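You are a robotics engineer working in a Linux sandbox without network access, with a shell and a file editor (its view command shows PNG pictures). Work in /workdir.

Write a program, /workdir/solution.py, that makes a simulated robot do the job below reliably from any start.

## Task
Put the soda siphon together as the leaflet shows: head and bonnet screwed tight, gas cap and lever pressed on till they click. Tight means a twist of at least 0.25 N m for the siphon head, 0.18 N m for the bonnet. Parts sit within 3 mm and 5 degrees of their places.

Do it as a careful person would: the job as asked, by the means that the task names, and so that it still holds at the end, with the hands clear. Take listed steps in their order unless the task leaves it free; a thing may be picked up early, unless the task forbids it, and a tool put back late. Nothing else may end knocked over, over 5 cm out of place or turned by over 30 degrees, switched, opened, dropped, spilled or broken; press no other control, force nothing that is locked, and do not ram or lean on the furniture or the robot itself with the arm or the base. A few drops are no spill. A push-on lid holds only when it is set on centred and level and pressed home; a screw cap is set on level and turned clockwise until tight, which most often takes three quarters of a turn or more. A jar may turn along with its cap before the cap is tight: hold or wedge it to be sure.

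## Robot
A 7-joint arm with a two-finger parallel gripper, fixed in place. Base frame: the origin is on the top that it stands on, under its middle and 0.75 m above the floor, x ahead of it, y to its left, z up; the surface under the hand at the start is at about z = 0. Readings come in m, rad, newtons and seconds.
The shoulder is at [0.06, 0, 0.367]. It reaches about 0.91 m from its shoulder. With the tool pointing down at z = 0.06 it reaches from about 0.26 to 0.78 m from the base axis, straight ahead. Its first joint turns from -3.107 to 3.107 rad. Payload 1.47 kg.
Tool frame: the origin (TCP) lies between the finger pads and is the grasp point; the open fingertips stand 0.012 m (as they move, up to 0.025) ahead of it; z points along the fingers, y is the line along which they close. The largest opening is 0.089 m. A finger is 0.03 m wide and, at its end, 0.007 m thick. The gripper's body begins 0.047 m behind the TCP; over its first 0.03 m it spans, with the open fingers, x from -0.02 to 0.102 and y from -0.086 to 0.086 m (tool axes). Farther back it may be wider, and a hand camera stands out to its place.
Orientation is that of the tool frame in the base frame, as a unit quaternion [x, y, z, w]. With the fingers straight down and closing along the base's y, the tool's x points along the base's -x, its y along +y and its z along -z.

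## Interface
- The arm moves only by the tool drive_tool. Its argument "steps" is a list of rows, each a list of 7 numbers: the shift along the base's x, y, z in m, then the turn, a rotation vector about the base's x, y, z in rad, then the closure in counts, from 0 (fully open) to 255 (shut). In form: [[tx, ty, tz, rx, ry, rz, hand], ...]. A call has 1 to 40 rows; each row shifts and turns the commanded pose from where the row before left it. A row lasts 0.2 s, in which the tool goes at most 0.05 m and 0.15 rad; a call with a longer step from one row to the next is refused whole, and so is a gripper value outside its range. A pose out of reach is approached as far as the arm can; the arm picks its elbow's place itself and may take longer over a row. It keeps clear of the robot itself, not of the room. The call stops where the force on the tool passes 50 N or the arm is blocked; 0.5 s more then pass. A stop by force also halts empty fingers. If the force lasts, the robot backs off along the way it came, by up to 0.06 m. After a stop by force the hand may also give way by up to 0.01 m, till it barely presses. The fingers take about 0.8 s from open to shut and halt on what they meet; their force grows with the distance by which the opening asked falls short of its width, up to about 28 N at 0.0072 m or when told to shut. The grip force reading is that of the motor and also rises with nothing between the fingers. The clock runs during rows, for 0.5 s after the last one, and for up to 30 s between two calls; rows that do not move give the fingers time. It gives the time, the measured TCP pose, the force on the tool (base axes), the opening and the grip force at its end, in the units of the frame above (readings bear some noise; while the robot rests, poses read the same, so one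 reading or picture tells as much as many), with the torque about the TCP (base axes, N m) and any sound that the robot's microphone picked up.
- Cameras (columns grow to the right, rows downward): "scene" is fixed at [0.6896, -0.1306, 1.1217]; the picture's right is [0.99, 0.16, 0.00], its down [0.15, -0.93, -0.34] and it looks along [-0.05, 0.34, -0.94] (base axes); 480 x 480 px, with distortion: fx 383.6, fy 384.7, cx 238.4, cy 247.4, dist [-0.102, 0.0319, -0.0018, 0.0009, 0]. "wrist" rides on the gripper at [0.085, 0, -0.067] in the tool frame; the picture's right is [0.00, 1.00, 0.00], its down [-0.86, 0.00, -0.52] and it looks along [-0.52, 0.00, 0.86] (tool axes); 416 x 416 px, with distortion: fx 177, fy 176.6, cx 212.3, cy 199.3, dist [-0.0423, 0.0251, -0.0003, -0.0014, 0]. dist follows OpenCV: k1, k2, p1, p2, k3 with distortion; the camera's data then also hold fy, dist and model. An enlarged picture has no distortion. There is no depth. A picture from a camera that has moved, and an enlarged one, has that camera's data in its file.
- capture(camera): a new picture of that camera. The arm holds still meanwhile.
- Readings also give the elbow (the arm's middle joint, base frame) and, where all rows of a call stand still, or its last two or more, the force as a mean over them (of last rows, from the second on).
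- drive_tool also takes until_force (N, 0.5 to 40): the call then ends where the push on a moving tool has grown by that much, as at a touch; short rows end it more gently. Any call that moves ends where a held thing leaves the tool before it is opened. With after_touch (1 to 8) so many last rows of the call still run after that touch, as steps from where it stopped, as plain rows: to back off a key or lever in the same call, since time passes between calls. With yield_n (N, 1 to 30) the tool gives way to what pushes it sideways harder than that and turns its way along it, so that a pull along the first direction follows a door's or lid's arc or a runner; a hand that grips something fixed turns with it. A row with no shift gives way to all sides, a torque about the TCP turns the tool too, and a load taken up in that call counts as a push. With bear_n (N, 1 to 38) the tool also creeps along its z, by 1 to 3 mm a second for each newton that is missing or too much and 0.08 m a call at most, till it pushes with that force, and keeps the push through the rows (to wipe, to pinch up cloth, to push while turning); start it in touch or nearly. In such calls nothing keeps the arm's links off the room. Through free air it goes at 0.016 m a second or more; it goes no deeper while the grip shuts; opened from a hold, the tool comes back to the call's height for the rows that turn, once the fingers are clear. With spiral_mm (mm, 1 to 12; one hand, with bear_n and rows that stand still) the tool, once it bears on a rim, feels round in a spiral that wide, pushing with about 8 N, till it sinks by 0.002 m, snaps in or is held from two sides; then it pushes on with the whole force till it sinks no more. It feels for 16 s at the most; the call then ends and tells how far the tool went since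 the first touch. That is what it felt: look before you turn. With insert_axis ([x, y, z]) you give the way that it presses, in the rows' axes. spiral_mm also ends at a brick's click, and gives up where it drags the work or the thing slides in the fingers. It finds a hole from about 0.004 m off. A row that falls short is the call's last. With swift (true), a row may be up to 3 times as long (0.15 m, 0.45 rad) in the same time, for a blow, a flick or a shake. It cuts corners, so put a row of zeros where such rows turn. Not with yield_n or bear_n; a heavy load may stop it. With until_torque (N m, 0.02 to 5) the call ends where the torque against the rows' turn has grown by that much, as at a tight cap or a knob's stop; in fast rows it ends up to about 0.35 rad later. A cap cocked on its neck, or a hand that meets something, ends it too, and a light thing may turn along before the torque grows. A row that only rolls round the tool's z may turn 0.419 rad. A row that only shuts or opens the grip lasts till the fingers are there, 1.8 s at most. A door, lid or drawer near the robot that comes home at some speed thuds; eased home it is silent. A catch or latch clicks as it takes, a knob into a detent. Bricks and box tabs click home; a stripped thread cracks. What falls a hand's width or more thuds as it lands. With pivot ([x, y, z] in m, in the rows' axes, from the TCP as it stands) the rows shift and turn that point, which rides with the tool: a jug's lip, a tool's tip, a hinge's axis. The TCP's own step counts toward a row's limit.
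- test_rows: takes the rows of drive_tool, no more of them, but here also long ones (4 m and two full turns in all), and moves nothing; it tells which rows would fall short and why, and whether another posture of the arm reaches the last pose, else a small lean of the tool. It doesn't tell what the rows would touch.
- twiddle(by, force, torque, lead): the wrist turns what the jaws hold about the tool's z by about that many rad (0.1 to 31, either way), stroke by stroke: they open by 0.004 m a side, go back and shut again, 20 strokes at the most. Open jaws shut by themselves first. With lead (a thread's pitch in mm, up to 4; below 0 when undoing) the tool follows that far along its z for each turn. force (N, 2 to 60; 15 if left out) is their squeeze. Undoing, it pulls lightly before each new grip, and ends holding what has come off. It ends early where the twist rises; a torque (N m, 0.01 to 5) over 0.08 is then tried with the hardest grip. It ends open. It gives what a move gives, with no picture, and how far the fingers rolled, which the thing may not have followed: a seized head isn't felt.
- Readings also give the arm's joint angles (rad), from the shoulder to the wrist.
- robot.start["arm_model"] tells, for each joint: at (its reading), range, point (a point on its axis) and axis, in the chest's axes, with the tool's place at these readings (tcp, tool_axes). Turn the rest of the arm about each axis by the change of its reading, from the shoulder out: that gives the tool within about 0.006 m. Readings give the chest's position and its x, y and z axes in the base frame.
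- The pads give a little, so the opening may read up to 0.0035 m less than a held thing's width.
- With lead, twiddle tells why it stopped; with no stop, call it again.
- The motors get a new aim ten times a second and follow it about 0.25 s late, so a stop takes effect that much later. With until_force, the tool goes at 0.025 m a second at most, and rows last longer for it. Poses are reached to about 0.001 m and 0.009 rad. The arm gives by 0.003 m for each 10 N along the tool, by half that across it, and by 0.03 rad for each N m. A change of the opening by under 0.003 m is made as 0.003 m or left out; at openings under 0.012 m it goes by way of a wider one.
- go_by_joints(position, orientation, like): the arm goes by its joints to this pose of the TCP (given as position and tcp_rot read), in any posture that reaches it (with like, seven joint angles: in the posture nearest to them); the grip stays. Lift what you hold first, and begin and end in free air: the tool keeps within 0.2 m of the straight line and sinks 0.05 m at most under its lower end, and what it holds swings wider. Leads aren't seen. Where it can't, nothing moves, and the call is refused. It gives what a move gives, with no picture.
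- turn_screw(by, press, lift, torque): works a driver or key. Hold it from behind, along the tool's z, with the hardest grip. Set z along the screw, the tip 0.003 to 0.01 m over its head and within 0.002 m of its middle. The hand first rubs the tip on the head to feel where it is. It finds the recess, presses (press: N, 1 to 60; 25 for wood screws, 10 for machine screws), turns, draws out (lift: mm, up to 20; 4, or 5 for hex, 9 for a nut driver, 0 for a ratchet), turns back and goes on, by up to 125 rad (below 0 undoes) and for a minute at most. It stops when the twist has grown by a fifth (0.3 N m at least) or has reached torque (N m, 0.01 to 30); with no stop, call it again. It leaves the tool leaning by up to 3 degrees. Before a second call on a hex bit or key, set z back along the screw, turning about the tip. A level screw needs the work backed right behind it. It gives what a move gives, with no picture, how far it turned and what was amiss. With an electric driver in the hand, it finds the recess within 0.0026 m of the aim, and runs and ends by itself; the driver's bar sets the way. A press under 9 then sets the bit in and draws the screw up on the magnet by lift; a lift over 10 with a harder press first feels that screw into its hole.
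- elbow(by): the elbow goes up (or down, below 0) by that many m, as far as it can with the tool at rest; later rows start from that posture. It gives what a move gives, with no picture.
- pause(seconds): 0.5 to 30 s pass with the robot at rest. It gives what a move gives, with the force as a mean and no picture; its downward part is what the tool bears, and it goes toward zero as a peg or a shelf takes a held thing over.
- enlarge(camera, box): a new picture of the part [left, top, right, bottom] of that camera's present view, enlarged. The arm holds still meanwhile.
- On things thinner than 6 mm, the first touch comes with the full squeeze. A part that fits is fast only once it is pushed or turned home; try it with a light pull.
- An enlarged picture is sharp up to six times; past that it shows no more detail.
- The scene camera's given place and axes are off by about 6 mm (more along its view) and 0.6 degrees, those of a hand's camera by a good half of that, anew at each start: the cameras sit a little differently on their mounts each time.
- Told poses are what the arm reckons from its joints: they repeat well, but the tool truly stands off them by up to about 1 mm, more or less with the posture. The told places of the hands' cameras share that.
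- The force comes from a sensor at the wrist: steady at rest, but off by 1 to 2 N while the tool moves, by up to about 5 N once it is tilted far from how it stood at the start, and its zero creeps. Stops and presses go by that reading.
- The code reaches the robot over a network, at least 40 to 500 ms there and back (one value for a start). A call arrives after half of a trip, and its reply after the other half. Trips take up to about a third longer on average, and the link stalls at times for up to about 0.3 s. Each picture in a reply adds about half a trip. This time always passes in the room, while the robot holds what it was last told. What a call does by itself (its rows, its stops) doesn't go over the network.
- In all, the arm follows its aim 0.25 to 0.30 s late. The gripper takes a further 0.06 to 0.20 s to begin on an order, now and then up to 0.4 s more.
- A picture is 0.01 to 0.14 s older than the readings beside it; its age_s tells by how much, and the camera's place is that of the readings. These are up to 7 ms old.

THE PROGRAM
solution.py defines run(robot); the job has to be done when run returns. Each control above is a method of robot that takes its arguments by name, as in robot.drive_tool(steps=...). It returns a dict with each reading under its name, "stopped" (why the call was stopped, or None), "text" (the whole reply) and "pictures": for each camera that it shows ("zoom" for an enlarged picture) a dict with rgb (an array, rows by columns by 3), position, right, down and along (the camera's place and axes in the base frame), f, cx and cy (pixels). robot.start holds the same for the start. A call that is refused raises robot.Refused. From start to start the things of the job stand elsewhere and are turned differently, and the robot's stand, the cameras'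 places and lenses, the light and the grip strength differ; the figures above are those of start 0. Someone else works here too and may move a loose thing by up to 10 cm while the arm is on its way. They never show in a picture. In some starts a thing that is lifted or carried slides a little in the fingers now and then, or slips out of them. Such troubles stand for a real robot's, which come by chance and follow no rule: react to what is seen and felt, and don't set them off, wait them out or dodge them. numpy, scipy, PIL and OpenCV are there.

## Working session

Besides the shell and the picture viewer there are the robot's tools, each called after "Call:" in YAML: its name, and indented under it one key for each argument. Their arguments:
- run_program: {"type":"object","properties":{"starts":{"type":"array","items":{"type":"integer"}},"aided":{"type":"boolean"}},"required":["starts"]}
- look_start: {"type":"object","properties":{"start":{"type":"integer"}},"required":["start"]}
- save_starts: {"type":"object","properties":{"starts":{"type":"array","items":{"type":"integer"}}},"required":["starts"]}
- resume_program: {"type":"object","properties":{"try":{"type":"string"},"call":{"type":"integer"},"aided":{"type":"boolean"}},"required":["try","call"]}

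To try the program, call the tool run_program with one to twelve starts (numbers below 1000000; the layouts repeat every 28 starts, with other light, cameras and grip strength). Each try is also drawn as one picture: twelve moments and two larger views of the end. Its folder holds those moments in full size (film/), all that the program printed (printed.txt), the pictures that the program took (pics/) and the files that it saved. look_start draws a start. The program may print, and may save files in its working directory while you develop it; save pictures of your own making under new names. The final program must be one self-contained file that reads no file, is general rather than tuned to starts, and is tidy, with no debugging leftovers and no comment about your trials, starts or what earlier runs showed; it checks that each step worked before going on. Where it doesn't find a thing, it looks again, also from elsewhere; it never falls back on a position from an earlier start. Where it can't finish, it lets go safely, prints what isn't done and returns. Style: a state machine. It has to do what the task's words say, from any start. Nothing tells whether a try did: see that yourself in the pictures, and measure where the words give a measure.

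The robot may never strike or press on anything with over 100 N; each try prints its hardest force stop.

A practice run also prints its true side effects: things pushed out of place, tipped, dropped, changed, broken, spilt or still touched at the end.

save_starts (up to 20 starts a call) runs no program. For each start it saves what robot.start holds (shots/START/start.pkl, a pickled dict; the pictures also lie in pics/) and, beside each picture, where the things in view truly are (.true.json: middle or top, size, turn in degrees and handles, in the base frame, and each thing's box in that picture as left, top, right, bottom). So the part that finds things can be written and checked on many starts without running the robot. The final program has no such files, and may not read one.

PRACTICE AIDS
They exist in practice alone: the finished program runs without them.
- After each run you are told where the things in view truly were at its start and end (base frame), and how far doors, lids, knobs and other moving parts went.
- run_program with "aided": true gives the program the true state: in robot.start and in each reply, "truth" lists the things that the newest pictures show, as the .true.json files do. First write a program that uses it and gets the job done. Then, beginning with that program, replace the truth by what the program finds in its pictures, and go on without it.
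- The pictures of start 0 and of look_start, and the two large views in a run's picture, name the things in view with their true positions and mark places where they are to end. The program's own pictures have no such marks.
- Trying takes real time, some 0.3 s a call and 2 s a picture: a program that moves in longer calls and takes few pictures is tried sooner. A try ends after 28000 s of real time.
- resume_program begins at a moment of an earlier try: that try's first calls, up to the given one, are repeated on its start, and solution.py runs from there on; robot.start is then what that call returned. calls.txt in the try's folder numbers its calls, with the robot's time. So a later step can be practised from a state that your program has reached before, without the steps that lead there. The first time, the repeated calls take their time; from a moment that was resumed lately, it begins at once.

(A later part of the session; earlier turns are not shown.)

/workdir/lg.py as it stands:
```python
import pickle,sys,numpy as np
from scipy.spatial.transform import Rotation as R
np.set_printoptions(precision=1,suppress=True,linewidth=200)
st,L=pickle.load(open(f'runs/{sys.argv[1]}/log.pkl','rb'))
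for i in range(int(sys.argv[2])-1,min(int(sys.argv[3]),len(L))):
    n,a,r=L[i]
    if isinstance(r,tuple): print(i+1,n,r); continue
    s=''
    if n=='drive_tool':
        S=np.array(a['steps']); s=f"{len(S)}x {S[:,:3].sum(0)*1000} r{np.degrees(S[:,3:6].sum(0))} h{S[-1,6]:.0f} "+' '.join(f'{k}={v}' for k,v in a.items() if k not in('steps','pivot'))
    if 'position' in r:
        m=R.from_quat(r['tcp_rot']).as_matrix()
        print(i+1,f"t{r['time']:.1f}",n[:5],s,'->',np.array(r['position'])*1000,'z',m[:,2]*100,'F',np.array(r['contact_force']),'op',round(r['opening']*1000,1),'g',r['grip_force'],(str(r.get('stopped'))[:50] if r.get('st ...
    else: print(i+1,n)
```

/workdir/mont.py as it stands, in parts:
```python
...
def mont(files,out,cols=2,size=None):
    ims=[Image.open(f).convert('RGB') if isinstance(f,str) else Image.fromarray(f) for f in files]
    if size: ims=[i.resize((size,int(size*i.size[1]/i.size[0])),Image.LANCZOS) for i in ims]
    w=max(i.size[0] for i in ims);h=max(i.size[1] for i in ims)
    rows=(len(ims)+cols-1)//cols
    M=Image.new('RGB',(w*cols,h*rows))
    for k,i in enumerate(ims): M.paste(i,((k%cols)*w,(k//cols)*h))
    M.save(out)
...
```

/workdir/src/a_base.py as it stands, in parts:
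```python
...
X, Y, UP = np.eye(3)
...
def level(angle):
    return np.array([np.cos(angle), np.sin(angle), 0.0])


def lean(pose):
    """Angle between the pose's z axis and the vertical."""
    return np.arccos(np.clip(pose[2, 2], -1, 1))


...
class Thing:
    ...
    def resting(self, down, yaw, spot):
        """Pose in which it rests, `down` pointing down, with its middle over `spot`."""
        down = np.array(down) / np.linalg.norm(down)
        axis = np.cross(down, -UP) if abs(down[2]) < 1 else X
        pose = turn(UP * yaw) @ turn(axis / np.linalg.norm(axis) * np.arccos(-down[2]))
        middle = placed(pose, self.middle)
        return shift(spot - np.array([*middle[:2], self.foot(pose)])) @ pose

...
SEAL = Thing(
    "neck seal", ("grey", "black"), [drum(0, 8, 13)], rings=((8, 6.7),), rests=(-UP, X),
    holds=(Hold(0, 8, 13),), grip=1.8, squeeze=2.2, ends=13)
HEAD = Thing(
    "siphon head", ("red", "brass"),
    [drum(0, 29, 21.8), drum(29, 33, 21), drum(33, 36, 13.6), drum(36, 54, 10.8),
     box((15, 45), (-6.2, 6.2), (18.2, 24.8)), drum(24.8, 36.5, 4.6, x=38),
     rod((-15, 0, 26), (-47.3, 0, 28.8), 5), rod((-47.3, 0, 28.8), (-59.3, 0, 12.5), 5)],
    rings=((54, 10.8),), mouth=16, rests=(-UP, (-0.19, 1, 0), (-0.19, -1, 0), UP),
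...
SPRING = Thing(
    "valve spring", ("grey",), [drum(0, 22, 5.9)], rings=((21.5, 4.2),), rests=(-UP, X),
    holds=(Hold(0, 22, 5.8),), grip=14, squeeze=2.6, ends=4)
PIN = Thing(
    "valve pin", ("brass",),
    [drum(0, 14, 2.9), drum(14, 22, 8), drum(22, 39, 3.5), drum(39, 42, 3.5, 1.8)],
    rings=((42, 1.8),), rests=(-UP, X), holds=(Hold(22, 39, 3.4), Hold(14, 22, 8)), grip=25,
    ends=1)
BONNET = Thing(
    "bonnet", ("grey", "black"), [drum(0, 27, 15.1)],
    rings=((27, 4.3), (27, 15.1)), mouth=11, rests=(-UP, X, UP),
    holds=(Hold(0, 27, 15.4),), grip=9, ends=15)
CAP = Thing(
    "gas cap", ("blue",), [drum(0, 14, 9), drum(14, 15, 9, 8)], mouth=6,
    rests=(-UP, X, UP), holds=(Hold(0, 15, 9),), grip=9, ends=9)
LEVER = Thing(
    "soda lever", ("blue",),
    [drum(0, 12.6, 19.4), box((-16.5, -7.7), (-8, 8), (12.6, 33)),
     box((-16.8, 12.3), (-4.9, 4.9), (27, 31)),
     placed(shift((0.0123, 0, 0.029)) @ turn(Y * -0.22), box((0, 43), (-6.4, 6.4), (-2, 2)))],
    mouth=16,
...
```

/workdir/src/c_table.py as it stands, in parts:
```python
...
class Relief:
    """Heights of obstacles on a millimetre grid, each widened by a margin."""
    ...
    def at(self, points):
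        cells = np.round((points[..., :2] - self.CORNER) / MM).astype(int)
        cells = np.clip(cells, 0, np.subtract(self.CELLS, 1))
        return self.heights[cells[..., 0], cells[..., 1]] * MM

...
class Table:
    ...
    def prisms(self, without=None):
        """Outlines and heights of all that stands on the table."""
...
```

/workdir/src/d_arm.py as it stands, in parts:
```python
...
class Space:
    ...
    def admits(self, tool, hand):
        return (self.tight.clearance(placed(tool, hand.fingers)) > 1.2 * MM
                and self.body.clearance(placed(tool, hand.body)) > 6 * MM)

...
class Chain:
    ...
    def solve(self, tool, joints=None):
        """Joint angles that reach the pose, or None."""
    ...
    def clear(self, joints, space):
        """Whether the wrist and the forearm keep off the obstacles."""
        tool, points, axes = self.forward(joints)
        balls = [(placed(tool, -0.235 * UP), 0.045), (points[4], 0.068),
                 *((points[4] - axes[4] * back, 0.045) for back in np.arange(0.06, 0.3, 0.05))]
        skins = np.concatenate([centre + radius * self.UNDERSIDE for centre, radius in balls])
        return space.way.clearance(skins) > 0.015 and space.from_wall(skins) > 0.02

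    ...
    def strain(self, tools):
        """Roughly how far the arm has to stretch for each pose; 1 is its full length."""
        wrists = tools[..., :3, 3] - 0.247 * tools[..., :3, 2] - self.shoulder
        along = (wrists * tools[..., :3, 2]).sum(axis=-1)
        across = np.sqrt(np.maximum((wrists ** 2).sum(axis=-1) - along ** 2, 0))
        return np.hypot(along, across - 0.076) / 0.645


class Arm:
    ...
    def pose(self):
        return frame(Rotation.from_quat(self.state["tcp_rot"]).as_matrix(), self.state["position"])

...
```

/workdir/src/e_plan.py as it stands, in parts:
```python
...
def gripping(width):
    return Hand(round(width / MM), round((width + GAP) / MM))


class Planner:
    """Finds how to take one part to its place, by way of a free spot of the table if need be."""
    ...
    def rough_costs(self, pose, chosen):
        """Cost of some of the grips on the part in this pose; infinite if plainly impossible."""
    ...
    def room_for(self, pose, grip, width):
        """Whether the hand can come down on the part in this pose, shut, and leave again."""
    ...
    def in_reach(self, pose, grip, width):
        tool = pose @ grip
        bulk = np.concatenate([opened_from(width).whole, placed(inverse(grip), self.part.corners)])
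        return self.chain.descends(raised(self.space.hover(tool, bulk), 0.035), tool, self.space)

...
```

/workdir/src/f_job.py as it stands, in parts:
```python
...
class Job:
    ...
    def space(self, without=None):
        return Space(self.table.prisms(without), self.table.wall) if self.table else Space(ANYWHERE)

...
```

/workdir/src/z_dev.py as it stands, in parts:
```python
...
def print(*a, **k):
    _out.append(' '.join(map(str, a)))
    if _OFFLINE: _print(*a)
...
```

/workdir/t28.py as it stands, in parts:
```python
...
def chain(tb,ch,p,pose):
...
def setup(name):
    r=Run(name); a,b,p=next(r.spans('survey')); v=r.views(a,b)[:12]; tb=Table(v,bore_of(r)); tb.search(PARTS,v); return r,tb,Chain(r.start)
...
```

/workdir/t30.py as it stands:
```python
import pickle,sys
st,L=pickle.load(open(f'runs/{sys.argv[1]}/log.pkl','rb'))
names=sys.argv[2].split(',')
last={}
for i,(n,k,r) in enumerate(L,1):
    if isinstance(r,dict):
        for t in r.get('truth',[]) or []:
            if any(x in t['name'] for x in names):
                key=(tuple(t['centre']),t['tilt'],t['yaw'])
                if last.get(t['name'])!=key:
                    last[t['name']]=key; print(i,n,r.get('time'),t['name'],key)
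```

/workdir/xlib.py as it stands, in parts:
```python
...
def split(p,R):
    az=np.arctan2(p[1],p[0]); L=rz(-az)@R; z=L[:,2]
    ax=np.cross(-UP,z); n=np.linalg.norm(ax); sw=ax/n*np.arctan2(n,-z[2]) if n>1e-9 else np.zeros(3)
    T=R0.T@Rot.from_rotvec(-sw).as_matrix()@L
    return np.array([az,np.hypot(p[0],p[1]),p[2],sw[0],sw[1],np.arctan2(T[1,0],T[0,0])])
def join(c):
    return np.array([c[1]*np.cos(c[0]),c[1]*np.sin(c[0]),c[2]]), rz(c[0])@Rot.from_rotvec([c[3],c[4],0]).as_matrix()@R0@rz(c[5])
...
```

```bash
cd /workdir && sed -n '/locate neck seal/,$p' runs/029_start39/dev.txt | head -48 | cut -c1-170; python3 t30.py 029_start39 seal | tail -22
```

```text
[94 t=158] locate neck seal
    located sup 0.75  err [ 0.4 -1.1  0.1] lean 0.2/0
[101 t=169] plan neck seal
    tilt 45>45 width 26.0 final False goal [362.5 308.9   0. ]
[101 t=169] pick neck seal
    pre-grasp sup 0.88 moved [-1.1  2.3 -0.1] err [-0.7  1.2 -0. ] lean 0.2/0
    grip 22.7 12.7 F [ 0.   0.  -0.1]
[111 t=189] set_down neck seal
neck seal, SET_DOWN: a move was cut short (stopped in row 2: the held thing left the tool; the commanded pose is now the measured one)
[112 t=190] recover neck seal
[115 t=194] survey neck seal
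    neck seal [726.4 422.1] e7 | siphon head [470.3  -1.1] e2 | valve spring [499.  281.1] e1 | valve pin [399.9 168.7] e2 | bonnet [311.5 -24.9] e3 | gas cap [584.6  68.
[132 t=209] locate neck seal
    located sup 0.75  err [-0.4 -1.4  0. ] lean 0.2/0
[139 t=234] plan neck seal
    tilt 30>30 width 26.0 final False goal [362.5 308.9   0. ]
[139 t=234] pick neck seal
    pre-grasp sup 0.83 moved [-0.6  2.2 -0.2] err [-1.   0.8 -0.1] lean 0.2/0
    grip 23.5 0.1 F [ 0.  -0.4  0.1]
[151 t=257] set_down neck seal
    held sups [0.12, 0.05, 0.05, 0.04] open 23.5 moved [0. 0. 0.] before: err [-407.1 -161.9   26.9] lean 0.3/0 after: err [-407.1 -161.9   26.9] lean 0.3/0
    touch True part z -2.5 tool [362.3 308.3  29.5] F [-0.7  0.3  0.7]
[162 t=271] locate neck seal
    located sup 0.00  err [-769. -471.    0.] lean 0.0/0
neck seal, LOCATE: it is not where it was seen
[169 t=281] recover neck seal
[169 t=281] survey neck seal
    neck seal [770.4 469.1] e2 | siphon head [470.1  -1. ] e2 | valve spring [499.5 280.3] e2 | valve pin [399.8 168.7] e2 | bonnet [311.4 -24.6] e4 | gas cap [584.5  68.
[186 t=295] locate neck seal
    located sup 0.68  err [ 0.5 -1.7  0. ] lean 0.2/0
[193 t=323] plan neck seal
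neck seal, PLAN: there is no way to take it
[193 t=323] recover neck seal
[193 t=323] survey neck seal
    neck seal [767.6 465.1] e6 | siphon head [470.1  -1.3] e2 | valve spring [499.7 280.5] e2 | valve pin [399.6 168.7] e2 | bonnet [311.  -24.9] e4 | gas cap [584.6  68.
[210 t=335] locate neck seal
    located leaning sup 0.58  err [ 1.  -1.5  1.1] lean 175.2/0
[217 t=360] plan neck seal
neck seal, PLAN: there is no way to take it
[217 t=360] recover neck seal
[217 t=360] survey neck seal
    neck seal [768.  465.3] e6 | siphon head [470.2  -1. ] e2 | valve spring [499.8 280.2] e2 | valve pin [399.6 168.8] e2 | bonnet [311.3 -24.6] e4 | gas cap [584.6  68.
[234 t=375] locate neck seal
    located sup 0.74  err [ 0.5 -1.4  0.1] lean 0.3/0
[241 t=403] plan neck seal
neck seal, PLAN: there is no way to take it
[241 t=403] recover neck seal
[241 t=403] survey neck seal
1 go_by_joints 1.6 neck seal ((0.729, 0.429, 0.004), 0, 33.0)
111 drive_tool 188.8 neck seal ((0.73, 0.428, 0.004), 0, 31.0)
112 drive_tool 189.8 neck seal ((0.73, 0.428, 0.004), 0, 30.0)
149 drive_tool 254.5 neck seal ((0.769, 0.471, 0.004), 0, 21.0)
```

View /workdir/runs/029_start39/film/11_805s.png

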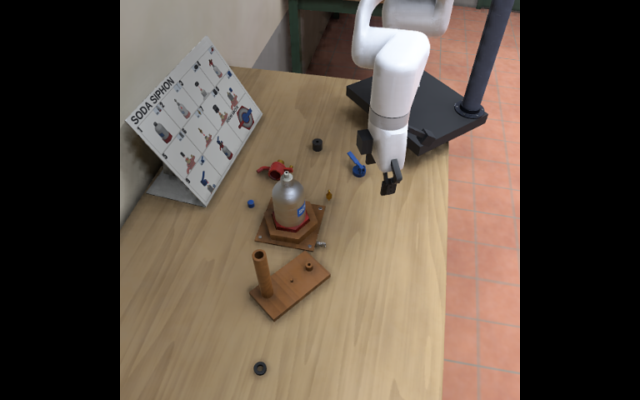

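```bash
cd /workdir && python3 lg.py 029_start39 102 113 | cut -c1-250; python3 lg.py 029_start39 140 153 | cut -c1-250
```

```text
102 t172.1 go_by  -> [648.9 343.9 195.6] z [ 21.4  -9.6 -97.2] F [-0.5  0.2  0.1] op 88.8 g 0.0   
103 t173.8 go_by  -> [688.3 359.1 191.1] z [ 41.3 -12.6 -90.2] F [-0.7 -0.3 -0.4] op 88.8 g 0.0   
104 t175.4 go_by  -> [713.8 388.1 188.3] z [ 58.2 -10.  -80.7] F [-0.8 -0.3 -0.3] op 88.8 g 0.0   
105 t177.2 go_by  -> [723.4 428.  181.2] z [ 70.5  -1.5 -70.9] F [-0.6 -0.4 -0.1] op 88.8 g 0.1   
106 enlarge
107 t178.8 drive 1x [0. 0. 0.] r[0. 0. 0.] h149  -> [723.6 427.8 181.6] z [ 70.5  -1.5 -70.9] F [-0.6 -0.4 -0.1] op 36.7 g 0.0   
108 t185.6 drive 31x [  -0.1    0.2 -150.5] r[-0.   0.   0.1] h149 until_force=5 -> [723.6 428.1  29.3] z [ 70.5  -1.7 -70.9] F [-0.5 -0.4  0. ] op 36.7 g 0.1   
109 t186.5 drive 1x [-0.1 -0.1  1.3] r[0. 0. 0.] h149  -> [723.6 427.8  30.8] z [ 70.5  -1.5 -70.9] F [-0.6 -0.1  0. ] op 36.7 g 0.1   
110 t187.5 drive 2x [0. 0. 0.] r[0. 0. 0.] h149  -> [723.6 427.9  31. ] z [ 70.5  -1.5 -70.9] F [-0.4 -0.1  0.1] op 36.7 g 0.0   
111 t188.8 drive 1x [0. 0. 0.] r[0. 0. 0.] h187  -> [723.7 428.   31.2] z [ 70.5  -1.5 -70.9] F [-0.4 -0.1  0. ] op 22.7 g 12.7   
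112 t189.8 drive 2x [ 0.  0. 27.] r[0. 0. 0.] h187  -> [723.1 427.3  54.1] z [ 70.3  -1.6 -71.1] F [-0.5 -0.3 -0.1] op 24.1 g 0.2 stopped in row 2: the held thing left the tool; th  
113 t191.3 drive 1x [0. 0. 0.] r[0. 0. 0.] h149  -> [723.5 427.5  53.8] z [ 70.5  -1.5 -70.9] F [-0.9 -0.5 -0.1] op 37.2 g 0.1   
140 t237.1 go_by  -> [631.3 356.2 210.4] z [ 10.5  -0.9 -99.4] F [-0.3  0.   0. ] op 88.8 g 0.0   
141 t239.0 go_by  -> [660.9 372.2 216.1] z [ 20.7  -0.7 -97.8] F [-0.6 -0.3  0.1] op 88.8 g 0.1   
142 t240.9 go_by  -> [686.7 389.3 222.4] z [ 30.9  -0.  -95.1] F [-0.7  0.1  0. ] op 88.8 g 0.1   
143 t242.8 go_by  -> [710.  407.6 229.8] z [ 40.5   1.6 -91.4] F [-0.4  0.2  0. ] op 88.8 g 0.1   
144 t244.8 go_by  -> [729.3 427.  240.4] z [ 49.6   3.8 -86.8] F [-0.7  0.1  0.3] op 88.8 g 0.2   
145 t246.2 drive 3x [  0.1  -0.4 -80.7] r[ 0.3  0.  -0.1] h0  -> [729.6 425.8 159. ] z [ 49.9   4.4 -86.6] F [-0.9 -0.3  0. ] op 88.8 g 0.0   
146 enlarge
147 t247.8 drive 1x [0. 0. 0.] r[0. 0. 0.] h149  -> [729.7 425.9 159.3] z [ 49.9   4.4 -86.6] F [-0.5 -0.4  0. ] op 36.4 g 0.0   
148 t248.7 drive 1x [-0.2  0.5  0. ] r[0. 0. 0.] h149  -> [728.7 426.5 159.3] z [ 49.9   4.4 -86.6] F [-0.2 -0.2 -0.2] op 36.4 g 0.0   
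149 t254.5 drive 26x [   0.7    0.1 -127.5] r[-0.2  0.2 -0. ] h149 until_force=5 -> [729.3 426.7  32.5] z [ 49.6   4.2 -86.8] F [-0.4 -0.6 -0.2] op 36.4 g 0.1   
150 t255.5 drive 2x [0. 0. 0.] r[0. 0. 0.] h149  -> [729.1 426.5  32. ] z [ 49.3   4.2 -86.9] F [-0.3  0.  -0.4] op 36.4 g 0.1   
151 t256.8 drive 1x [0. 0. 0.] r[0. 0. 0.] h187  -> [729.1 426.5  32. ] z [ 49.3   4.2 -86.9] F [-0.3 -0.4 -0.3] op 23.5 g 0.1   
152 t257.9 drive 2x [ 0.  0. 27.] r[0. 0. 0.] h187  -> [729.5 426.9  59.1] z [ 49.3   4.2 -86.9] F [-0.7  0.2  0.2] op 23.5 g 0.0   
153 t259.4 go_by  -> [614.5 437.   67.8] z [ 40.1  -7.9 -91.3] F [-0.6  0.  -0.4] op 23.5 g 0.1   
```

```bash
cd /workdir && cat t28.py | head -40; cat t25.py | head -30
```

```text
from t25 import *
def chain(tb,ch,p,pose):
    st=next(s for s in STEPS if s.part is p); base=at_height(shift(tb.bore),0)
    old=dict(tb.parts); wall=tb.wall
    for s in STEPS[:STEPS.index(st)]: tb.parts[s.part]=base@shift((s.offset*MM,0,s.seat*MM))
    seat=base@shift((st.offset*MM,0,max(st.seat,st.deepest)*MM)); goals=[seat@turn(UP*a) for a in (np.arange(12)*np.pi/6 if p is not LEVER else [0])]
    t0=time.time(); w=''
    for k in range(4):
        tb.enter(p,pose); m=Planner(p,tb,ch).plan(pose,goals,1.58*st.inside)
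        if m is None: w+=' FAIL'; break
        tl=lambda P:round(np.degrees(np.pi-lean(P@m.grip)))
        w+=f' {tl(pose)}>{tl(m.goal)} w{m.width*1000:.0f}'+('' if m.final else ('L' if lean(m.goal)>.6 else 'T' if lean(m.goal)>.1 else 'S')+'^'*round(p.foot(m.goal)/.009))
        if m.final: break
        pose=raised(m.goal,-p.foot(m.goal)) if not .4<lean(m.goal)<.6 else p.resting(-UP,heading(m.goal[:3,0]),m.goal[:3,3]*[1,1,0])
    tb.parts=old; tb.wall=wall
    return f'{p.name[-4:]}{w} {time.time()-t0:.0f}s'
def setup(name):
    r=Run(name); a,b,p=next(r.spans('survey')); v=r.views(a,b)[:12]; tb=Table(v,bore_of(r)); tb.search(PARTS,v); return r,tb,Chain(r.start)
if __name__=='__main__':
  for name in sys.argv[1:]:
    r,tb,ch=setup(name); W=tb.wall
    print(name,'wall',placed(inverse(W),tb.bore)[0],np.degrees(wrapped(4*(heading(W[:3,0])-heading(tb.fixtures[BOTTLE][:3,0])))/4))
    spot=tb.free_spots(ch.shoulder)[0]; wy=heading(W[:3,0])
    print('  open:',' | '.join(chain(tb,ch,p,p.resting(d,1.0,spot)) for p,d in ((SEAL,X),(CAP,X),(PIN,X),(SPRING,X),(LEVER,LEVER.rests[1]),(LEVER,LEVER.rests[2]),(LEVER,LEVER.rests[3]),(LEVER,LEVER.rests[4]),(CAP,UP),(BONNET,UP))),flush=True)
    foot=W[:3,3]+W[:3,1]*(placed(inverse(W),np.array([.3,0,0]))[1] if name[-2:]=='14' else 0)*0
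    print('  wall:',foot*1000,' | '.join(chain(tb,ch,p,p.resting(X,wy+np.pi/2+a,foot+W[:3,0]*(p.girth*MM+np.sin(a)*p.middle[2]))) for p,a in ((SEAL,0),(CAP,0),(CAP,.3),(BONNET,0),(BONNET,1.57),(CAP,1.57))),flush=True)
    Bd=tb.fixtures[BOARD]; by=heading(Bd[:3,0])
    print('  board:',' | '.join(chain(tb,ch,p,p.resting(X,by,placed(Bd,np.array([.05,.045+p.girth*MM,0])))) for p in (SEAL,CAP,BONNET,SPRING,PIN)),flush=True)
# every survey of the given runs, offline: first sweep only
from rv import *
def bore_of(r): return np.array(re.findall(r'bore \[(.*?)\]',r.txt)[-1].split(),float)/1000
def installed(r,b):
    out={}
    for p in PARTS:
        t=r.truth(p.name,b)
        if t and t['centre'][2]>.1 and flat_distance(t['centre'],bore_of(r))<.05: out[p]=truepose(p,t)
    return out
if __name__=='__main__':
  for name in sys.argv[1:]:
    r=Run(name); bore=bore_of(r); last=None
    for a,b,p in r.spans('survey'):
        t=r.truth(p.name,b)
        if not t or (p,t['centre'])==last: continue
        last=(p,t['centre']); V=r.views(a,b); v=V[:12]; b0=[c for c in r.en if a<=c<=b][:12][-1]
        t0=time.time(); tb=Table(v,bore); tb.parts.update(installed(r,b0)); todo=[q for q in PARTS if q not in tb.parts]; tb.search(todo,v); note=''
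        if p not in tb.parts: tb.search([p],v,(),True); note+=' leaning'
        for k in range(12,len(V),12):
            if p not in tb.parts: tb.map_room(V[k:k+12]); tb.search(todo,V[k:k+12]); note+=f' sweep{k//12}'
        w=inverse(tb.wall); out=[]
        for q in todo:
            t=r.truth(q.name,b)
            if q not in tb.parts: out.append(f'{q.name} NONE'); continue
            e=flat_distance(placed(tb.parts[q],q.middle),t['centre'])*1000; l=np.degrees(lean(tb.parts[q]))
            if e>4 or abs(l-t['tilt'])>10 or (q is p and t['tilt']>10): out.append(f"{q.name} e{e:.0f} lean {l:.0f}/{t['tilt']}")
        print(name,a,p.name,f'wall {placed(w,bore)[0]*1000:.1f} yaw {np.degrees(wrapped(4*(heading(tb.wall[:3,0])-heading(tb.fixtures[BOTTLE][:3,0])))/4):.1f} {time.time()-t0:.0f}s',note,out,flush=True)
```

```bash
cd /workdir && cat > t32.py <<'E'
from t28 import *
r,tb,ch=setup('029_start39')
print(ch.limits.T, ch.points)
for p in (SEAL,CAP,SPRING,PIN,BONNET,LEVER):
    out=[]
    for d in (0.82,0.835,0.85,0.865):
        spot=ch.shoulder*[1,1,0]+level(np.arctan2(.471,.709))*d
        out.append(chain(tb,ch,p,p.resting(-UP,1.0,spot)))
    print(' | '.join(out),flush=True)
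pl=Planner(SEAL,tb,ch); pose=SEAL.resting(-UP,0,np.array([.769,.471,0]))
tools=pose@pl.grips.poses; st=ch.strain(tools); idx=np.argsort(st)
n=0
for i in idx:
    g,w=pl.grips.poses[i],pl.grips.widths[i]
    if pl.space.admits(tools[i],gripping(w)):
        j=ch.solve(tools[i]); print(st[i].round(3),np.degrees(np.pi-lean(tools[i])).round(),pl.grips.costs[i].round(2),None if j is None else (np.round(j,2).tolist(),ch.clear(j,pl.space)),pl.in_reach(pose,g,w)); n+=1
        if n>12: break
E
python3 t32.py
```

```text
[[-3.  -1.9 -3.   0.  -3.  -1.6 -3. ]
 [ 3.   2.   3.   3.1  3.   3.   3. ]] [[ 0.1  0.   0.4]
 [ 0.1  0.   0.4]
 [ 0.1 -0.2  0.6]
 [ 0.1 -0.2  0.6]
 [ 0.4  0.   0.6]
 [ 0.4  0.   0.6]
 [ 0.4  0.1  0.5]]
seal 45>45 w26S 0>0 w26 1s | seal 60>60 w26S 0>0 w26 0s | seal FAIL 0s | seal FAIL 1s
 cap 45>45 w18S 0>0 w18 1s |  cap 60>60 w18S 0>0 w18 0s |  cap FAIL 1s |  cap FAIL 1s
ring 45>45 w12 1s | ring 45>45 w12 0s | ring 45>45 w12S 0>0 w12 2s | ring FAIL 0s
 pin 45>45 w7 1s |  pin 45>45 w7 0s |  pin 45>45 w7 0s |  pin FAIL 1s
nnet 45>45 w31S 0>0 w31 1s | nnet 45>45 w31S 0>0 w31 1s | nnet 45>45 w31S 0>0 w31 0s | nnet FAIL 1s
ever FAIL 2s | ever FAIL 1s | ever FAIL 1s | ever FAIL 1s
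1.002 60.0 1.06 None False
1.007 60.0 1.06 None False
1.013 45.0 1.07 None False
1.02 45.0 1.07 None False
1.022 60.0 1.06 None False
1.041 45.0 1.07 None False
1.055 30.0 1.06 None False
1.055 30.0 1.06 None False
1.058 30.0 1.06 None False
1.063 30.0 1.06 None False
1.063 30.0 1.06 None False
1.069 60.0 1.06 None False
1.071 30.0 1.06 None False
```

```bash
cd /workdir && cat > t32.py <<'E'
from t28 import *
r,tb,ch=setup('029_start39')
for az in (np.arctan2(.471,.709),0.95):
  for p,down in ((LEVER,-UP),(HEAD,HEAD.rests[1])):
    for d in (0.79,0.82,0.84):
        spot=ch.shoulder*[1,1,0]+level(az)*d
        print(az,d,' | '.join(chain(tb,ch,p,p.resting(down,az+y,spot))[4:] for y in np.arange(0,6.2,np.pi/4)),flush=True)
E
python3 t32.py
```

```text
0.586373409811428 0.79  FAIL 1s |  45>45 w71S 0>0 w16 0s |  FAIL 1s |  45>45 w13S 0>0 w16 0s |  45>45 w39S 0>0 w16 0s |  45>45 w71S 0>0 w16 0s |  FAIL 2s |  45>45 w39S 0>0 w16 1s
0.586373409811428 0.82  45>45 w39S 0>0 w16 0s |  FAIL 1s |  FAIL 1s |  60>60 w13S 0>0 w16 0s |  FAIL 1s |  FAIL 1s |  FAIL 1s |  45>45 w39S 0>0 w16 0s
0.586373409811428 0.84  45>45 w39S 0>0 w16 0s |  FAIL 1s |  FAIL 1s |  FAIL 0s |  FAIL 1s |  FAIL 1s |  FAIL 1s |  45>45 w39S 0>0 w16 0s
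0.586373409811428 0.79  30>75 w22S 0>0 w44 1s |  60>30 w22S 0>0 w44 1s |  37>75 w22S 0>0 w44 1s |  24>24 w44L 30>60 w22S 0>0 w44 4s |  19>19 w44L 30>60 w22S 0>0 w44 3s |  61>61 w44L 30>60 w22S 0>0 w44 3s |  39>39 w22L 30>60 w22S 0>0 w44 4s |  30>77 w22T 0>0 w44 1s
0.586373409811428 0.82  FAIL 2s |  61>30 w22S 0>0 w44 1s |  35>60 w22S^ 0>0 w44 1s |  FAIL 2s |  FAIL 2s |  45>45 w44L 30>60 w22S 0>0 w44 4s |  FAIL 3s |  FAIL 2s
0.586373409811428 0.84  FAIL 1s |  61>30 w22S 0>0 w44 1s |  35>60 w22S^ 0>0 w44 1s |  FAIL 2s |  FAIL 1s |  45>45 w44L 30>60 w22S 0>0 w44 4s |  FAIL 2s |  FAIL 1s
0.95 0.79  45>45 w39S 0>0 w16 1s |  45>45 w39S 0>0 w16 1s |  FAIL 2s |  45>45 w71S 0>0 w16 1s |  45>45 w13S 0>0 w16 1s |  45>45 w13S 0>0 w16 1s |  FAIL 1s |  45>45 w71S 0>0 w16 1s
0.95 0.82  60>60 w39S 0>0 w16 1s |  45>45 w39S 0>0 w16 1s |  FAIL 1s |  FAIL 1s |  FAIL 1s |  60>60 w13S 0>0 w16 0s |  FAIL 1s |  FAIL 1s
0.95 0.84  45>45 w39S 0>0 w16 0s |  45>45 w39S 0>0 w16 0s |  FAIL 1s |  FAIL 1s |  FAIL 1s |  FAIL 1s |  FAIL 1s |  FAIL 1s
0.95 0.79  26>26 w44L 60>30 w22S 0>0 w44 7s |  39>39 w44L 46>45 w22S 0>0 w44 5s |  46>45 w22S 0>0 w44 1s |  48>45 w22S 0>0 w44 1s |  37>75 w22S 0>0 w44 1s |  35>35 w22L 60>30 w22S 0>0 w44 5s |  30>30 w44L 30>60 w22S 0>0 w44 7s |  50>50 w44L 50>45 w22S 0>0 w44 10s
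0.95 0.82  FAIL 1s |  FAIL 2s |  61>30 w22S 0>0 w44 1s |  48>45 w22S 0>0 w44 1s |  FAIL 2s |  FAIL 2s |  45>45 w44L 30>60 w22S 0>0 w44 4s |  50>50 w44L 30>77 w22T 0>0 w44 5s
0.95 0.84  FAIL 1s |  FAIL 1s |  61>30 w22S 0>0 w44 1s |  48>45 w22S 0>0 w44 1s |  FAIL 1s |  FAIL 1s |  45>45 w44L 30>60 w22S 0>0 w44 3s |  FAIL 1s
```

```bash
cd /workdir && cat > t33.py <<'E'
from t28 import *
np.set_printoptions(precision=2)
r,tb,ch=setup('029_start39')
az=0.95
def why(p,down,d,y,n=8):
    spot=ch.shoulder*[1,1,0]+level(az)*d; pose=p.resting(down,az+y,spot); tb.parts[p]=pose
    pl=Planner(p,tb,ch); ids=np.arange(len(pl.grips.poses)); c=pl.rough_costs(pose,ids)+pl.grips.costs
    ok=np.flatnonzero(np.isfinite(c)); ok=ok[np.argsort(c[ok])]
    room=[i for i in ok if pl.room_for(pose,pl.grips.poses[i],pl.grips.widths[i])]
    print(p.name,d,round(np.degrees(y)),'rough',len(ok),'room',len(room),'reach',sum(pl.in_reach(pose,pl.grips.poses[i],pl.grips.widths[i]) for i in room[:60]),{round(w*1000):int((pl.grips.widths[ok]==w).sum()) for w in np.unique(pl.grips.widths[ok])})
    for i in room[:n]:
        t=pose@pl.grips.poses[i]; j=ch.solve(t); print('   ',round(pl.grips.widths[i]*1000),np.degrees(np.pi-lean(t)).round(),ch.strain(t).round(3),j,pl.in_reach(pose,pl.grips.poses[i],pl.grips.widths[i]))
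if __name__=='__main__':
  why(LEVER,-UP,0.79,np.pi/2); why(LEVER,-UP,0.82,np.pi/2); why(LEVER,-UP,0.82,np.pi); why(LEVER,-UP,0.82,np.pi*.75)
  for y in (0,np.pi/4,np.pi,1.25*np.pi): why(HEAD,HEAD.rests[1],0.82,y,4)
E
python3 t33.py
```

```text
soda lever 0.79 90 rough 90 room 0 reach 0 {39: 90}
soda lever 0.82 90 rough 31 room 0 reach 0 {39: 31}
soda lever 0.82 180 rough 0 room 0 reach 0 {}
soda lever 0.82 135 rough 12 room 0 reach 0 {39: 12}
siphon head 0.82 0 rough 0 room 0 reach 0 {}
siphon head 0.82 45 rough 0 room 0 reach 0 {}
siphon head 0.82 180 rough 0 room 0 reach 0 {}
siphon head 0.82 225 rough 0 room 0 reach 0 {}
```

```bash
cd /workdir && cat > t34.py <<'E'
from t33 import *
def low(p,down,d,y):
    spot=ch.shoulder*[1,1,0]+level(az)*d; pose=p.resting(down,az+y,spot); tb.parts[p]=pose
    pl=Planner(p,tb,ch); tools=pose@pl.grips.poses; st=ch.strain(tools); tl=np.degrees(np.arccos(np.clip(-tools[:,2,2],-1,1)))
    print(p.name,d,round(np.degrees(y)))
    for w in np.unique(pl.grips.widths):
        ids=np.flatnonzero((pl.grips.widths==w)&(tl<81)); ids=ids[np.argsort(st[ids])]
        adm=next((i for i in ids[:3000] if pl.space.admits(tools[i],gripping(w))),None)
        room=next((i for i in ids[:3000] if pl.room_for(pose,pl.grips.poses[i],w)),None)
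        f=lambda i: 'none' if i is None else f'{st[i]:.3f} tilt {tl[i]:.0f}'
        print('  w',round(w*1000),len(ids),'best',f(ids[0]),'| admits',f(adm),'| room',f(room))
low(LEVER,-UP,0.79,np.pi/2); low(LEVER,-UP,0.82,np.pi); low(LEVER,-UP,0.82,np.pi*.75)
for y in (0,np.pi/4,np.pi,1.25*np.pi): low(HEAD,HEAD.rests[1],0.82,y)
E
python3 t34.py
```

```text
soda lever 0.79 90
  w 13 1160 best 1.112 tilt 0 | admits 1.115 tilt 15 | room 1.115 tilt 15
  w 16 1090 best 1.114 tilt 0 | admits 1.114 tilt 0 | room 1.114 tilt 0
  w 39 23952 best 0.907 tilt 45 | admits 0.913 tilt 60 | room none
  w 71 1032 best 0.910 tilt 45 | admits none | room none
soda lever 0.82 180
  w 13 1160 best 0.920 tilt 45 | admits none | room none
  w 16 1090 best 0.991 tilt 45 | admits 1.541 tilt 45 | room none
  w 39 23952 best 0.975 tilt 45 | admits 0.993 tilt 60 | room none
  w 71 1032 best 1.157 tilt 0 | admits 1.157 tilt 0 | room 1.157 tilt 0
soda lever 0.82 135
  w 13 1160 best 0.986 tilt 60 | admits 1.307 tilt 30 | room 1.307 tilt 30
  w 16 1090 best 1.030 tilt 60 | admits 1.188 tilt 0 | room 1.188 tilt 0
  w 39 23952 best 0.968 tilt 45 | admits 0.973 tilt 60 | room none
  w 71 1032 best 1.003 tilt 60 | admits 1.003 tilt 60 | room 1.003 tilt 60
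siphon head 0.82 0
  w 22 22038 best 0.949 tilt 73 | admits none | room none
  w 44 28592 best 0.956 tilt 73 | admits none | room none
siphon head 0.82 45
  w 22 22038 best 0.919 tilt 61 | admits none | room none
  w 44 28592 best 0.949 tilt 61 | admits none | room none
siphon head 0.82 180
  w 22 22038 best 0.931 tilt 68 | admits none | room none
  w 44 28592 best 0.925 tilt 68 | admits none | room none
siphon head 0.82 225
  w 22 22038 best 0.945 tilt 56 | admits none | room none
  w 44 28592 best 0.904 tilt 56 | admits none | room none
```

```bash
cd /workdir && cat > t35.py <<'E'
from t28 import *
ims=[]
for name in sys.argv[1:]:
    r,tb,ch=setup(name)
    h=Relief(tb.prisms(),0).at(tb.grid)
    im=np.dstack([np.clip(h/0.28,0,1)*255,tb.bare*120,(tb.wooden<0)*200]).astype(np.uint8)
    d=np.linalg.norm((tb.grid-ch.shoulder)[...,:2],axis=2); im[np.abs(d-0.82)<0.002]=255; im[np.abs(d-0.1)<0.002]=255
    ims.append(im[::-1,::-1])
mont(ims,'m.png',3,480)
E
python3 t35.py 029_start39 029_start28 029_start46
```

```text
(no output)
```

View /workdir/m.png

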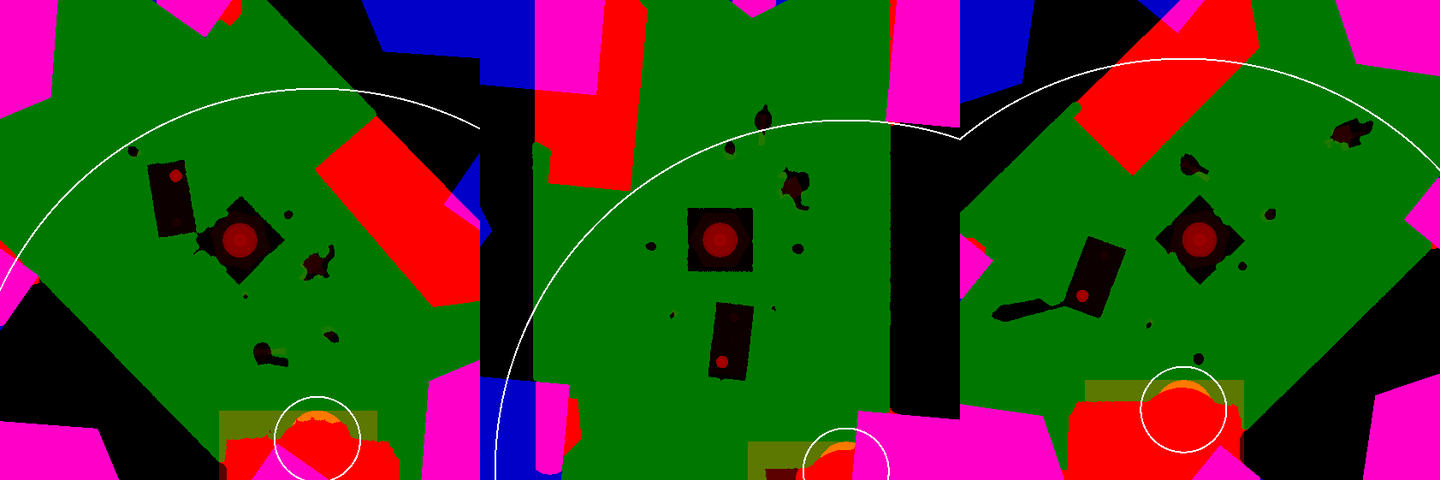

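```bash
cd /workdir && cat > t32.py <<'E'
from t28 import *
r,tb,ch=setup('029_start39')
tb.large[:]=False; tb.fringe[:]=False; tb.parts.clear(); az=0.9
for p,down in ((LEVER,-UP),(HEAD,HEAD.rests[1])):
    for d in (0.79,0.82,0.84):
        spot=ch.shoulder*[1,1,0]+level(az)*d
        print(d,' | '.join(chain(tb,ch,p,p.resting(down,az+y,spot))[4:].split(' 0>0')[0] for y in np.arange(0,6.2,np.pi/6)),flush=True)
E
python3 t32.py
```

```text
0.79  30>30 w39S |  45>45 w39S |  45>45 w71S |  45>45 w71S |  45>45 w71S |  45>45 w13S |  30>30 w13S |  45>45 w13S |  45>45 w71S |  45>45 w71S |  45>45 w71S |  45>45 w39S
0.82  45>45 w39S |  45>45 w39S |  45>45 w71S |  45>45 w71S |  45>45 w71S |  45>45 w13S |  45>45 w13S |  45>45 w13S |  45>45 w71S |  45>45 w71S |  45>45 w71S |  45>45 w39S
0.84  45>45 w39S |  45>45 w39S |  60>60 w39S |  45>45 w71S |  FAIL 0s |  45>45 w13S |  45>45 w13S |  45>45 w13S |  FAIL 0s |  45>45 w71S |  60>60 w39S |  45>45 w39S
0.79  30>75 w22S |  63>30 w22S |  60>30 w22S |  60>30 w22S |  60>30 w22S |  35>60 w22S |  37>75 w22S |  24>80 w22T |  30>30 w44L 16>75 w22S |  30>30 w44L 30>60 w22S |  32>32 w44L 30>60 w22S |  30>77 w22T
0.82  FAIL 1s |  50>45 w22S |  60>30 w22S |  60>30 w22S |  48>45 w22S |  37>75 w22S |  FAIL 1s |  24>24 w44L 60>30 w22S |  45>45 w44L 37>75 w22S |  46>46 w44L 60>30 w22S |  32>32 w44L 30>60 w22S |  FAIL 1s
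0.84  FAIL 0s |  50>45 w22S |  60>30 w22S |  60>30 w22S |  48>45 w22S |  37>75 w22S |  FAIL 1s |  FAIL 1s |  45>45 w44L 30>60 w22S |  46>46 w44L 60>30 w22S |  50>50 w44L 30>60 w22S |  FAIL 0s
```

```bash
cd /workdir && for s in 35 37; do echo == $s; sed -n '/locate neck seal/,/locate siphon head/p' runs/029_start$s/dev.txt | cut -c1-150 | head -34; python3 t30.py 029_start$s seal | head -14; done
```

```text
== 35
[121 t=207] locate neck seal
    located sup 0.78  err [ 0.  -0.1  0. ] lean 0.1/0
[128 t=218] plan neck seal
    tilt 0>0 width 26.0 final True goal [499.6 195.3 174. ]
[128 t=218] pick neck seal
    pre-grasp sup 0.84 moved [-0.2  0.  -0.2] err [-0.1 -0.1 -0.2] lean 0.0/0
    grip 23.9 1.8 F [-0.1  0.5  0.2]
[135 t=233] place neck seal
      heard thud at call 138
neck seal, PLACE: a move was cut short (the held thing left the tool; the commanded pose is now the measured one)
[138 t=241] recover neck seal
[141 t=244] survey neck seal
    neck seal [504.6 415.5] e1 | siphon head [726.6 245.4] e1 | valve spring [584.1 312.9] e0 | valve pin [184.3 282.7] e1 | bonnet [639.1 126.5] e0 |
[157 t=257] locate neck seal
    located sup 0.53  err [0.2 0.3 0.1] lean 88.6/90
[166 t=282] plan neck seal
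    tilt 25>25 width 8.0 final False goal [369.5 388.6  13. ]
[166 t=282] pick neck seal
    pre-grasp sup 0.98 moved [ 0.   0.2 -0. ] err [0.2 0.5 0.1] lean 88.7/90
    grip 6.1 18.1 F [-0.3  0.   0. ]
[175 t=305] set_down neck seal
    held sups [0.89, 0.89, 0.76, 0.73] open 6.1 moved [ 0.2  0.  -0.9] before: err [0.4 1.5 0.5] lean 90.0/90 after: err [ 0.6  1.5 -0.4] lean 90.0/90
    touch True part z 12.4 tool [375.7 367.8  32.1] F [ 0.1 -0.2  0.3]
[187 t=322] locate neck seal
    located sup 0.77  err [0.3 0.3 1.1] lean 88.8/90
[194 t=332] plan neck seal
    tilt 1>0 width 26.0 final False goal [282.6 318.6  13. ]
[194 t=332] pick neck seal
    pre-grasp sup 0.56 moved [ 0.4 -0.  -0.2] err [0.7 0.3 0.9] lean 88.8/90
    grip 23.9 0.6 F [ 0.1 -0.1  0.1]
[200 t=351] set_down neck seal
    held sups [0.61, 0.69, 0.26, 0.38] open 23.9 moved [-0.  -0.  -0.8] before: err [-0.5  0.5  0.9] lean 89.9/89 after: err [-0.5  0.5  0. ] lean 90.
    touch True part z 7.2 tool [285.1 318.3  25.3] F [ 0.2  0.1 -0.1]
[209 t=363] locate neck seal
1 go_by_joints 1.5 neck seal ((0.366, 0.411, 0.004), 0, -147.0)
135 drive_tool 232.8 neck seal ((0.366, 0.411, 0.004), 0, -146.0)
136 drive_tool 233.9 neck seal ((0.366, 0.41, 0.031), 0, -146.0)
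137 drive_tool 235.8 neck seal ((0.366, 0.41, 0.192), 0, -146.0)
138 go_by_joints 240.7 neck seal ((0.535, 0.309, 0.025), 147, -58.0)
139 drive_tool 242.0 neck seal ((0.505, 0.415, 0.013), 90, -79.0)
175 drive_tool 304.9 neck seal ((0.505, 0.415, 0.013), 89, -77.0)
176 drive_tool 308.8 neck seal ((0.505, 0.414, 0.319), 88, -77.0)
177 drive_tool 310.0 neck seal ((0.505, 0.415, 0.36), 88, -77.0)
178 go_by_joints 311.2 neck seal ((0.44, 0.421, 0.258), 89, -67.0)
179 go_by_joints 312.4 neck seal ((0.365, 0.386, 0.159), 90, -60.0)
180 drive_tool 313.7 neck seal ((0.368, 0.387, 0.04), 90, -60.0)
181 enlarge None neck seal ((0.367, 0.386, 0.04), 90, -60.0)
182 drive_tool 315.7 neck seal ((0.365, 0.385, 0.02), 90, -60.0)
== 37
[85 t=145] locate neck seal
    located sup 0.72  err [-0.5 -1.2  0. ] lean 0.2/0
[92 t=156] plan neck seal
    tilt 45>45 width 26.0 final False goal [431.5 268.3   0. ]
[92 t=156] pick neck seal
    pre-grasp sup 0.92 moved [ 0.4 -1.2 -0.1] err [-0.2 -2.4 -0. ] lean 0.2/0
    grip 24.5 2.2 F [0.3 0.1 0.6]
[102 t=172] set_down neck seal
    held sups [0.68, 0.65, 0.51, 0.47] open 24.5 moved [ 0.2 -0.6 -0.1] before: err [0.9 0.1 1.7] lean 0.3/0 after: err [ 1.1 -0.5  1.6] lean 0.4/0
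    touch True part z -0.3 tool [426.4 270.5  31.9] F [-0.2 -0.1  0.1]
[117 t=191] locate neck seal
    located sup 0.87  err [-0. -1.  0.] lean 0.0/0
[125 t=202] plan neck seal
    tilt 0>0 width 26.0 final True goal [456.1  38.5 174. ]
[125 t=202] pick neck seal
    pre-grasp sup 0.95 moved [ 0.7  0.1 -0.1] err [ 0.7 -0.8 -0.1] lean 0.0/0
    grip 23.8 0.0 F [ 0.1 -0.3 -0.2]
[131 t=210] place neck seal
    held sups [0.09, 0.11, 0.13, 0.17] open 23.8 moved [0. 0. 0.] before: err [  58.5 -171.5  213.1] lean 0.5/0 after: err [  58.5 -171.5  213.1] lean
    touch True part z 172.4 tool [456.3  39.1 199.1] F [-0.1 -0.3 -0.1]
[144 t=227] tamp neck seal
    touch False  tool [456.1  39.2 201.8] F [0.2 0.2 0. ]
[149 t=234] let_go neck seal
[151 t=236] check neck seal
    check neck seal sup 0.50 moved [-0.6 -0.2 -6.1] yaw 0.1 err [  59.  -171.5  167.9] lean 0.0/0
neck seal, CHECK: it is not home; off by [-0.1  0.  -6.1] mm
[157 t=246] recover neck seal
[157 t=246] plan neck seal
[157 t=246] locate neck seal
    located sup 0.00  err [-397. -210.    0.] lean 0.0/0
neck seal, LOCATE: it is not where it was seen
[163 t=254] recover neck seal
[163 t=254] survey neck seal
    neck seal [396. 210.] e1 | siphon head [ 283.1 -186.4] e2 | valve spring [709.4 128.5] e1 | valve pin [442.  -48.2] e1 | bonnet [154.2 -83.2] e2 |
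1 go_by_joints 1.6 neck seal ((0.815, 0.226, 0.004), 0, -40.0)
103 drive_tool 174.0 neck seal ((0.814, 0.227, 0.099), 0, -40.0)
104 drive_tool 175.1 neck seal ((0.814, 0.227, 0.14), 0, -40.0)
105 go_by_joints 176.6 neck seal ((0.657, 0.329, 0.165), 15, -47.0)
106 go_by_joints 178.2 neck seal ((0.514, 0.324, 0.191), 16, -60.0)
107 go_by_joints 179.8 neck seal ((0.432, 0.27, 0.231), 0, -72.0)
108 drive_tool 181.4 neck seal ((0.431, 0.27, 0.031), 0, -72.0)
109 enlarge None neck seal ((0.431, 0.269, 0.03), 0, -72.0)
110 drive_tool 183.2 neck seal ((0.431, 0.269, 0.01), 0, -72.0)
111 drive_tool 184.0 neck seal ((0.43, 0.27, 0.01), 0, -72.0)
112 drive_tool 184.8 neck seal ((0.431, 0.269, 0.01), 0, -72.0)
113 drive_tool 185.6 neck seal ((0.431, 0.27, 0.01), 0, -72.0)
114 drive_tool 187.1 neck seal ((0.431, 0.27, 0.005), 0, -73.0)
115 drive_tool 188.3 neck seal ((0.431, 0.27, 0.004), 0, -74.0)
```

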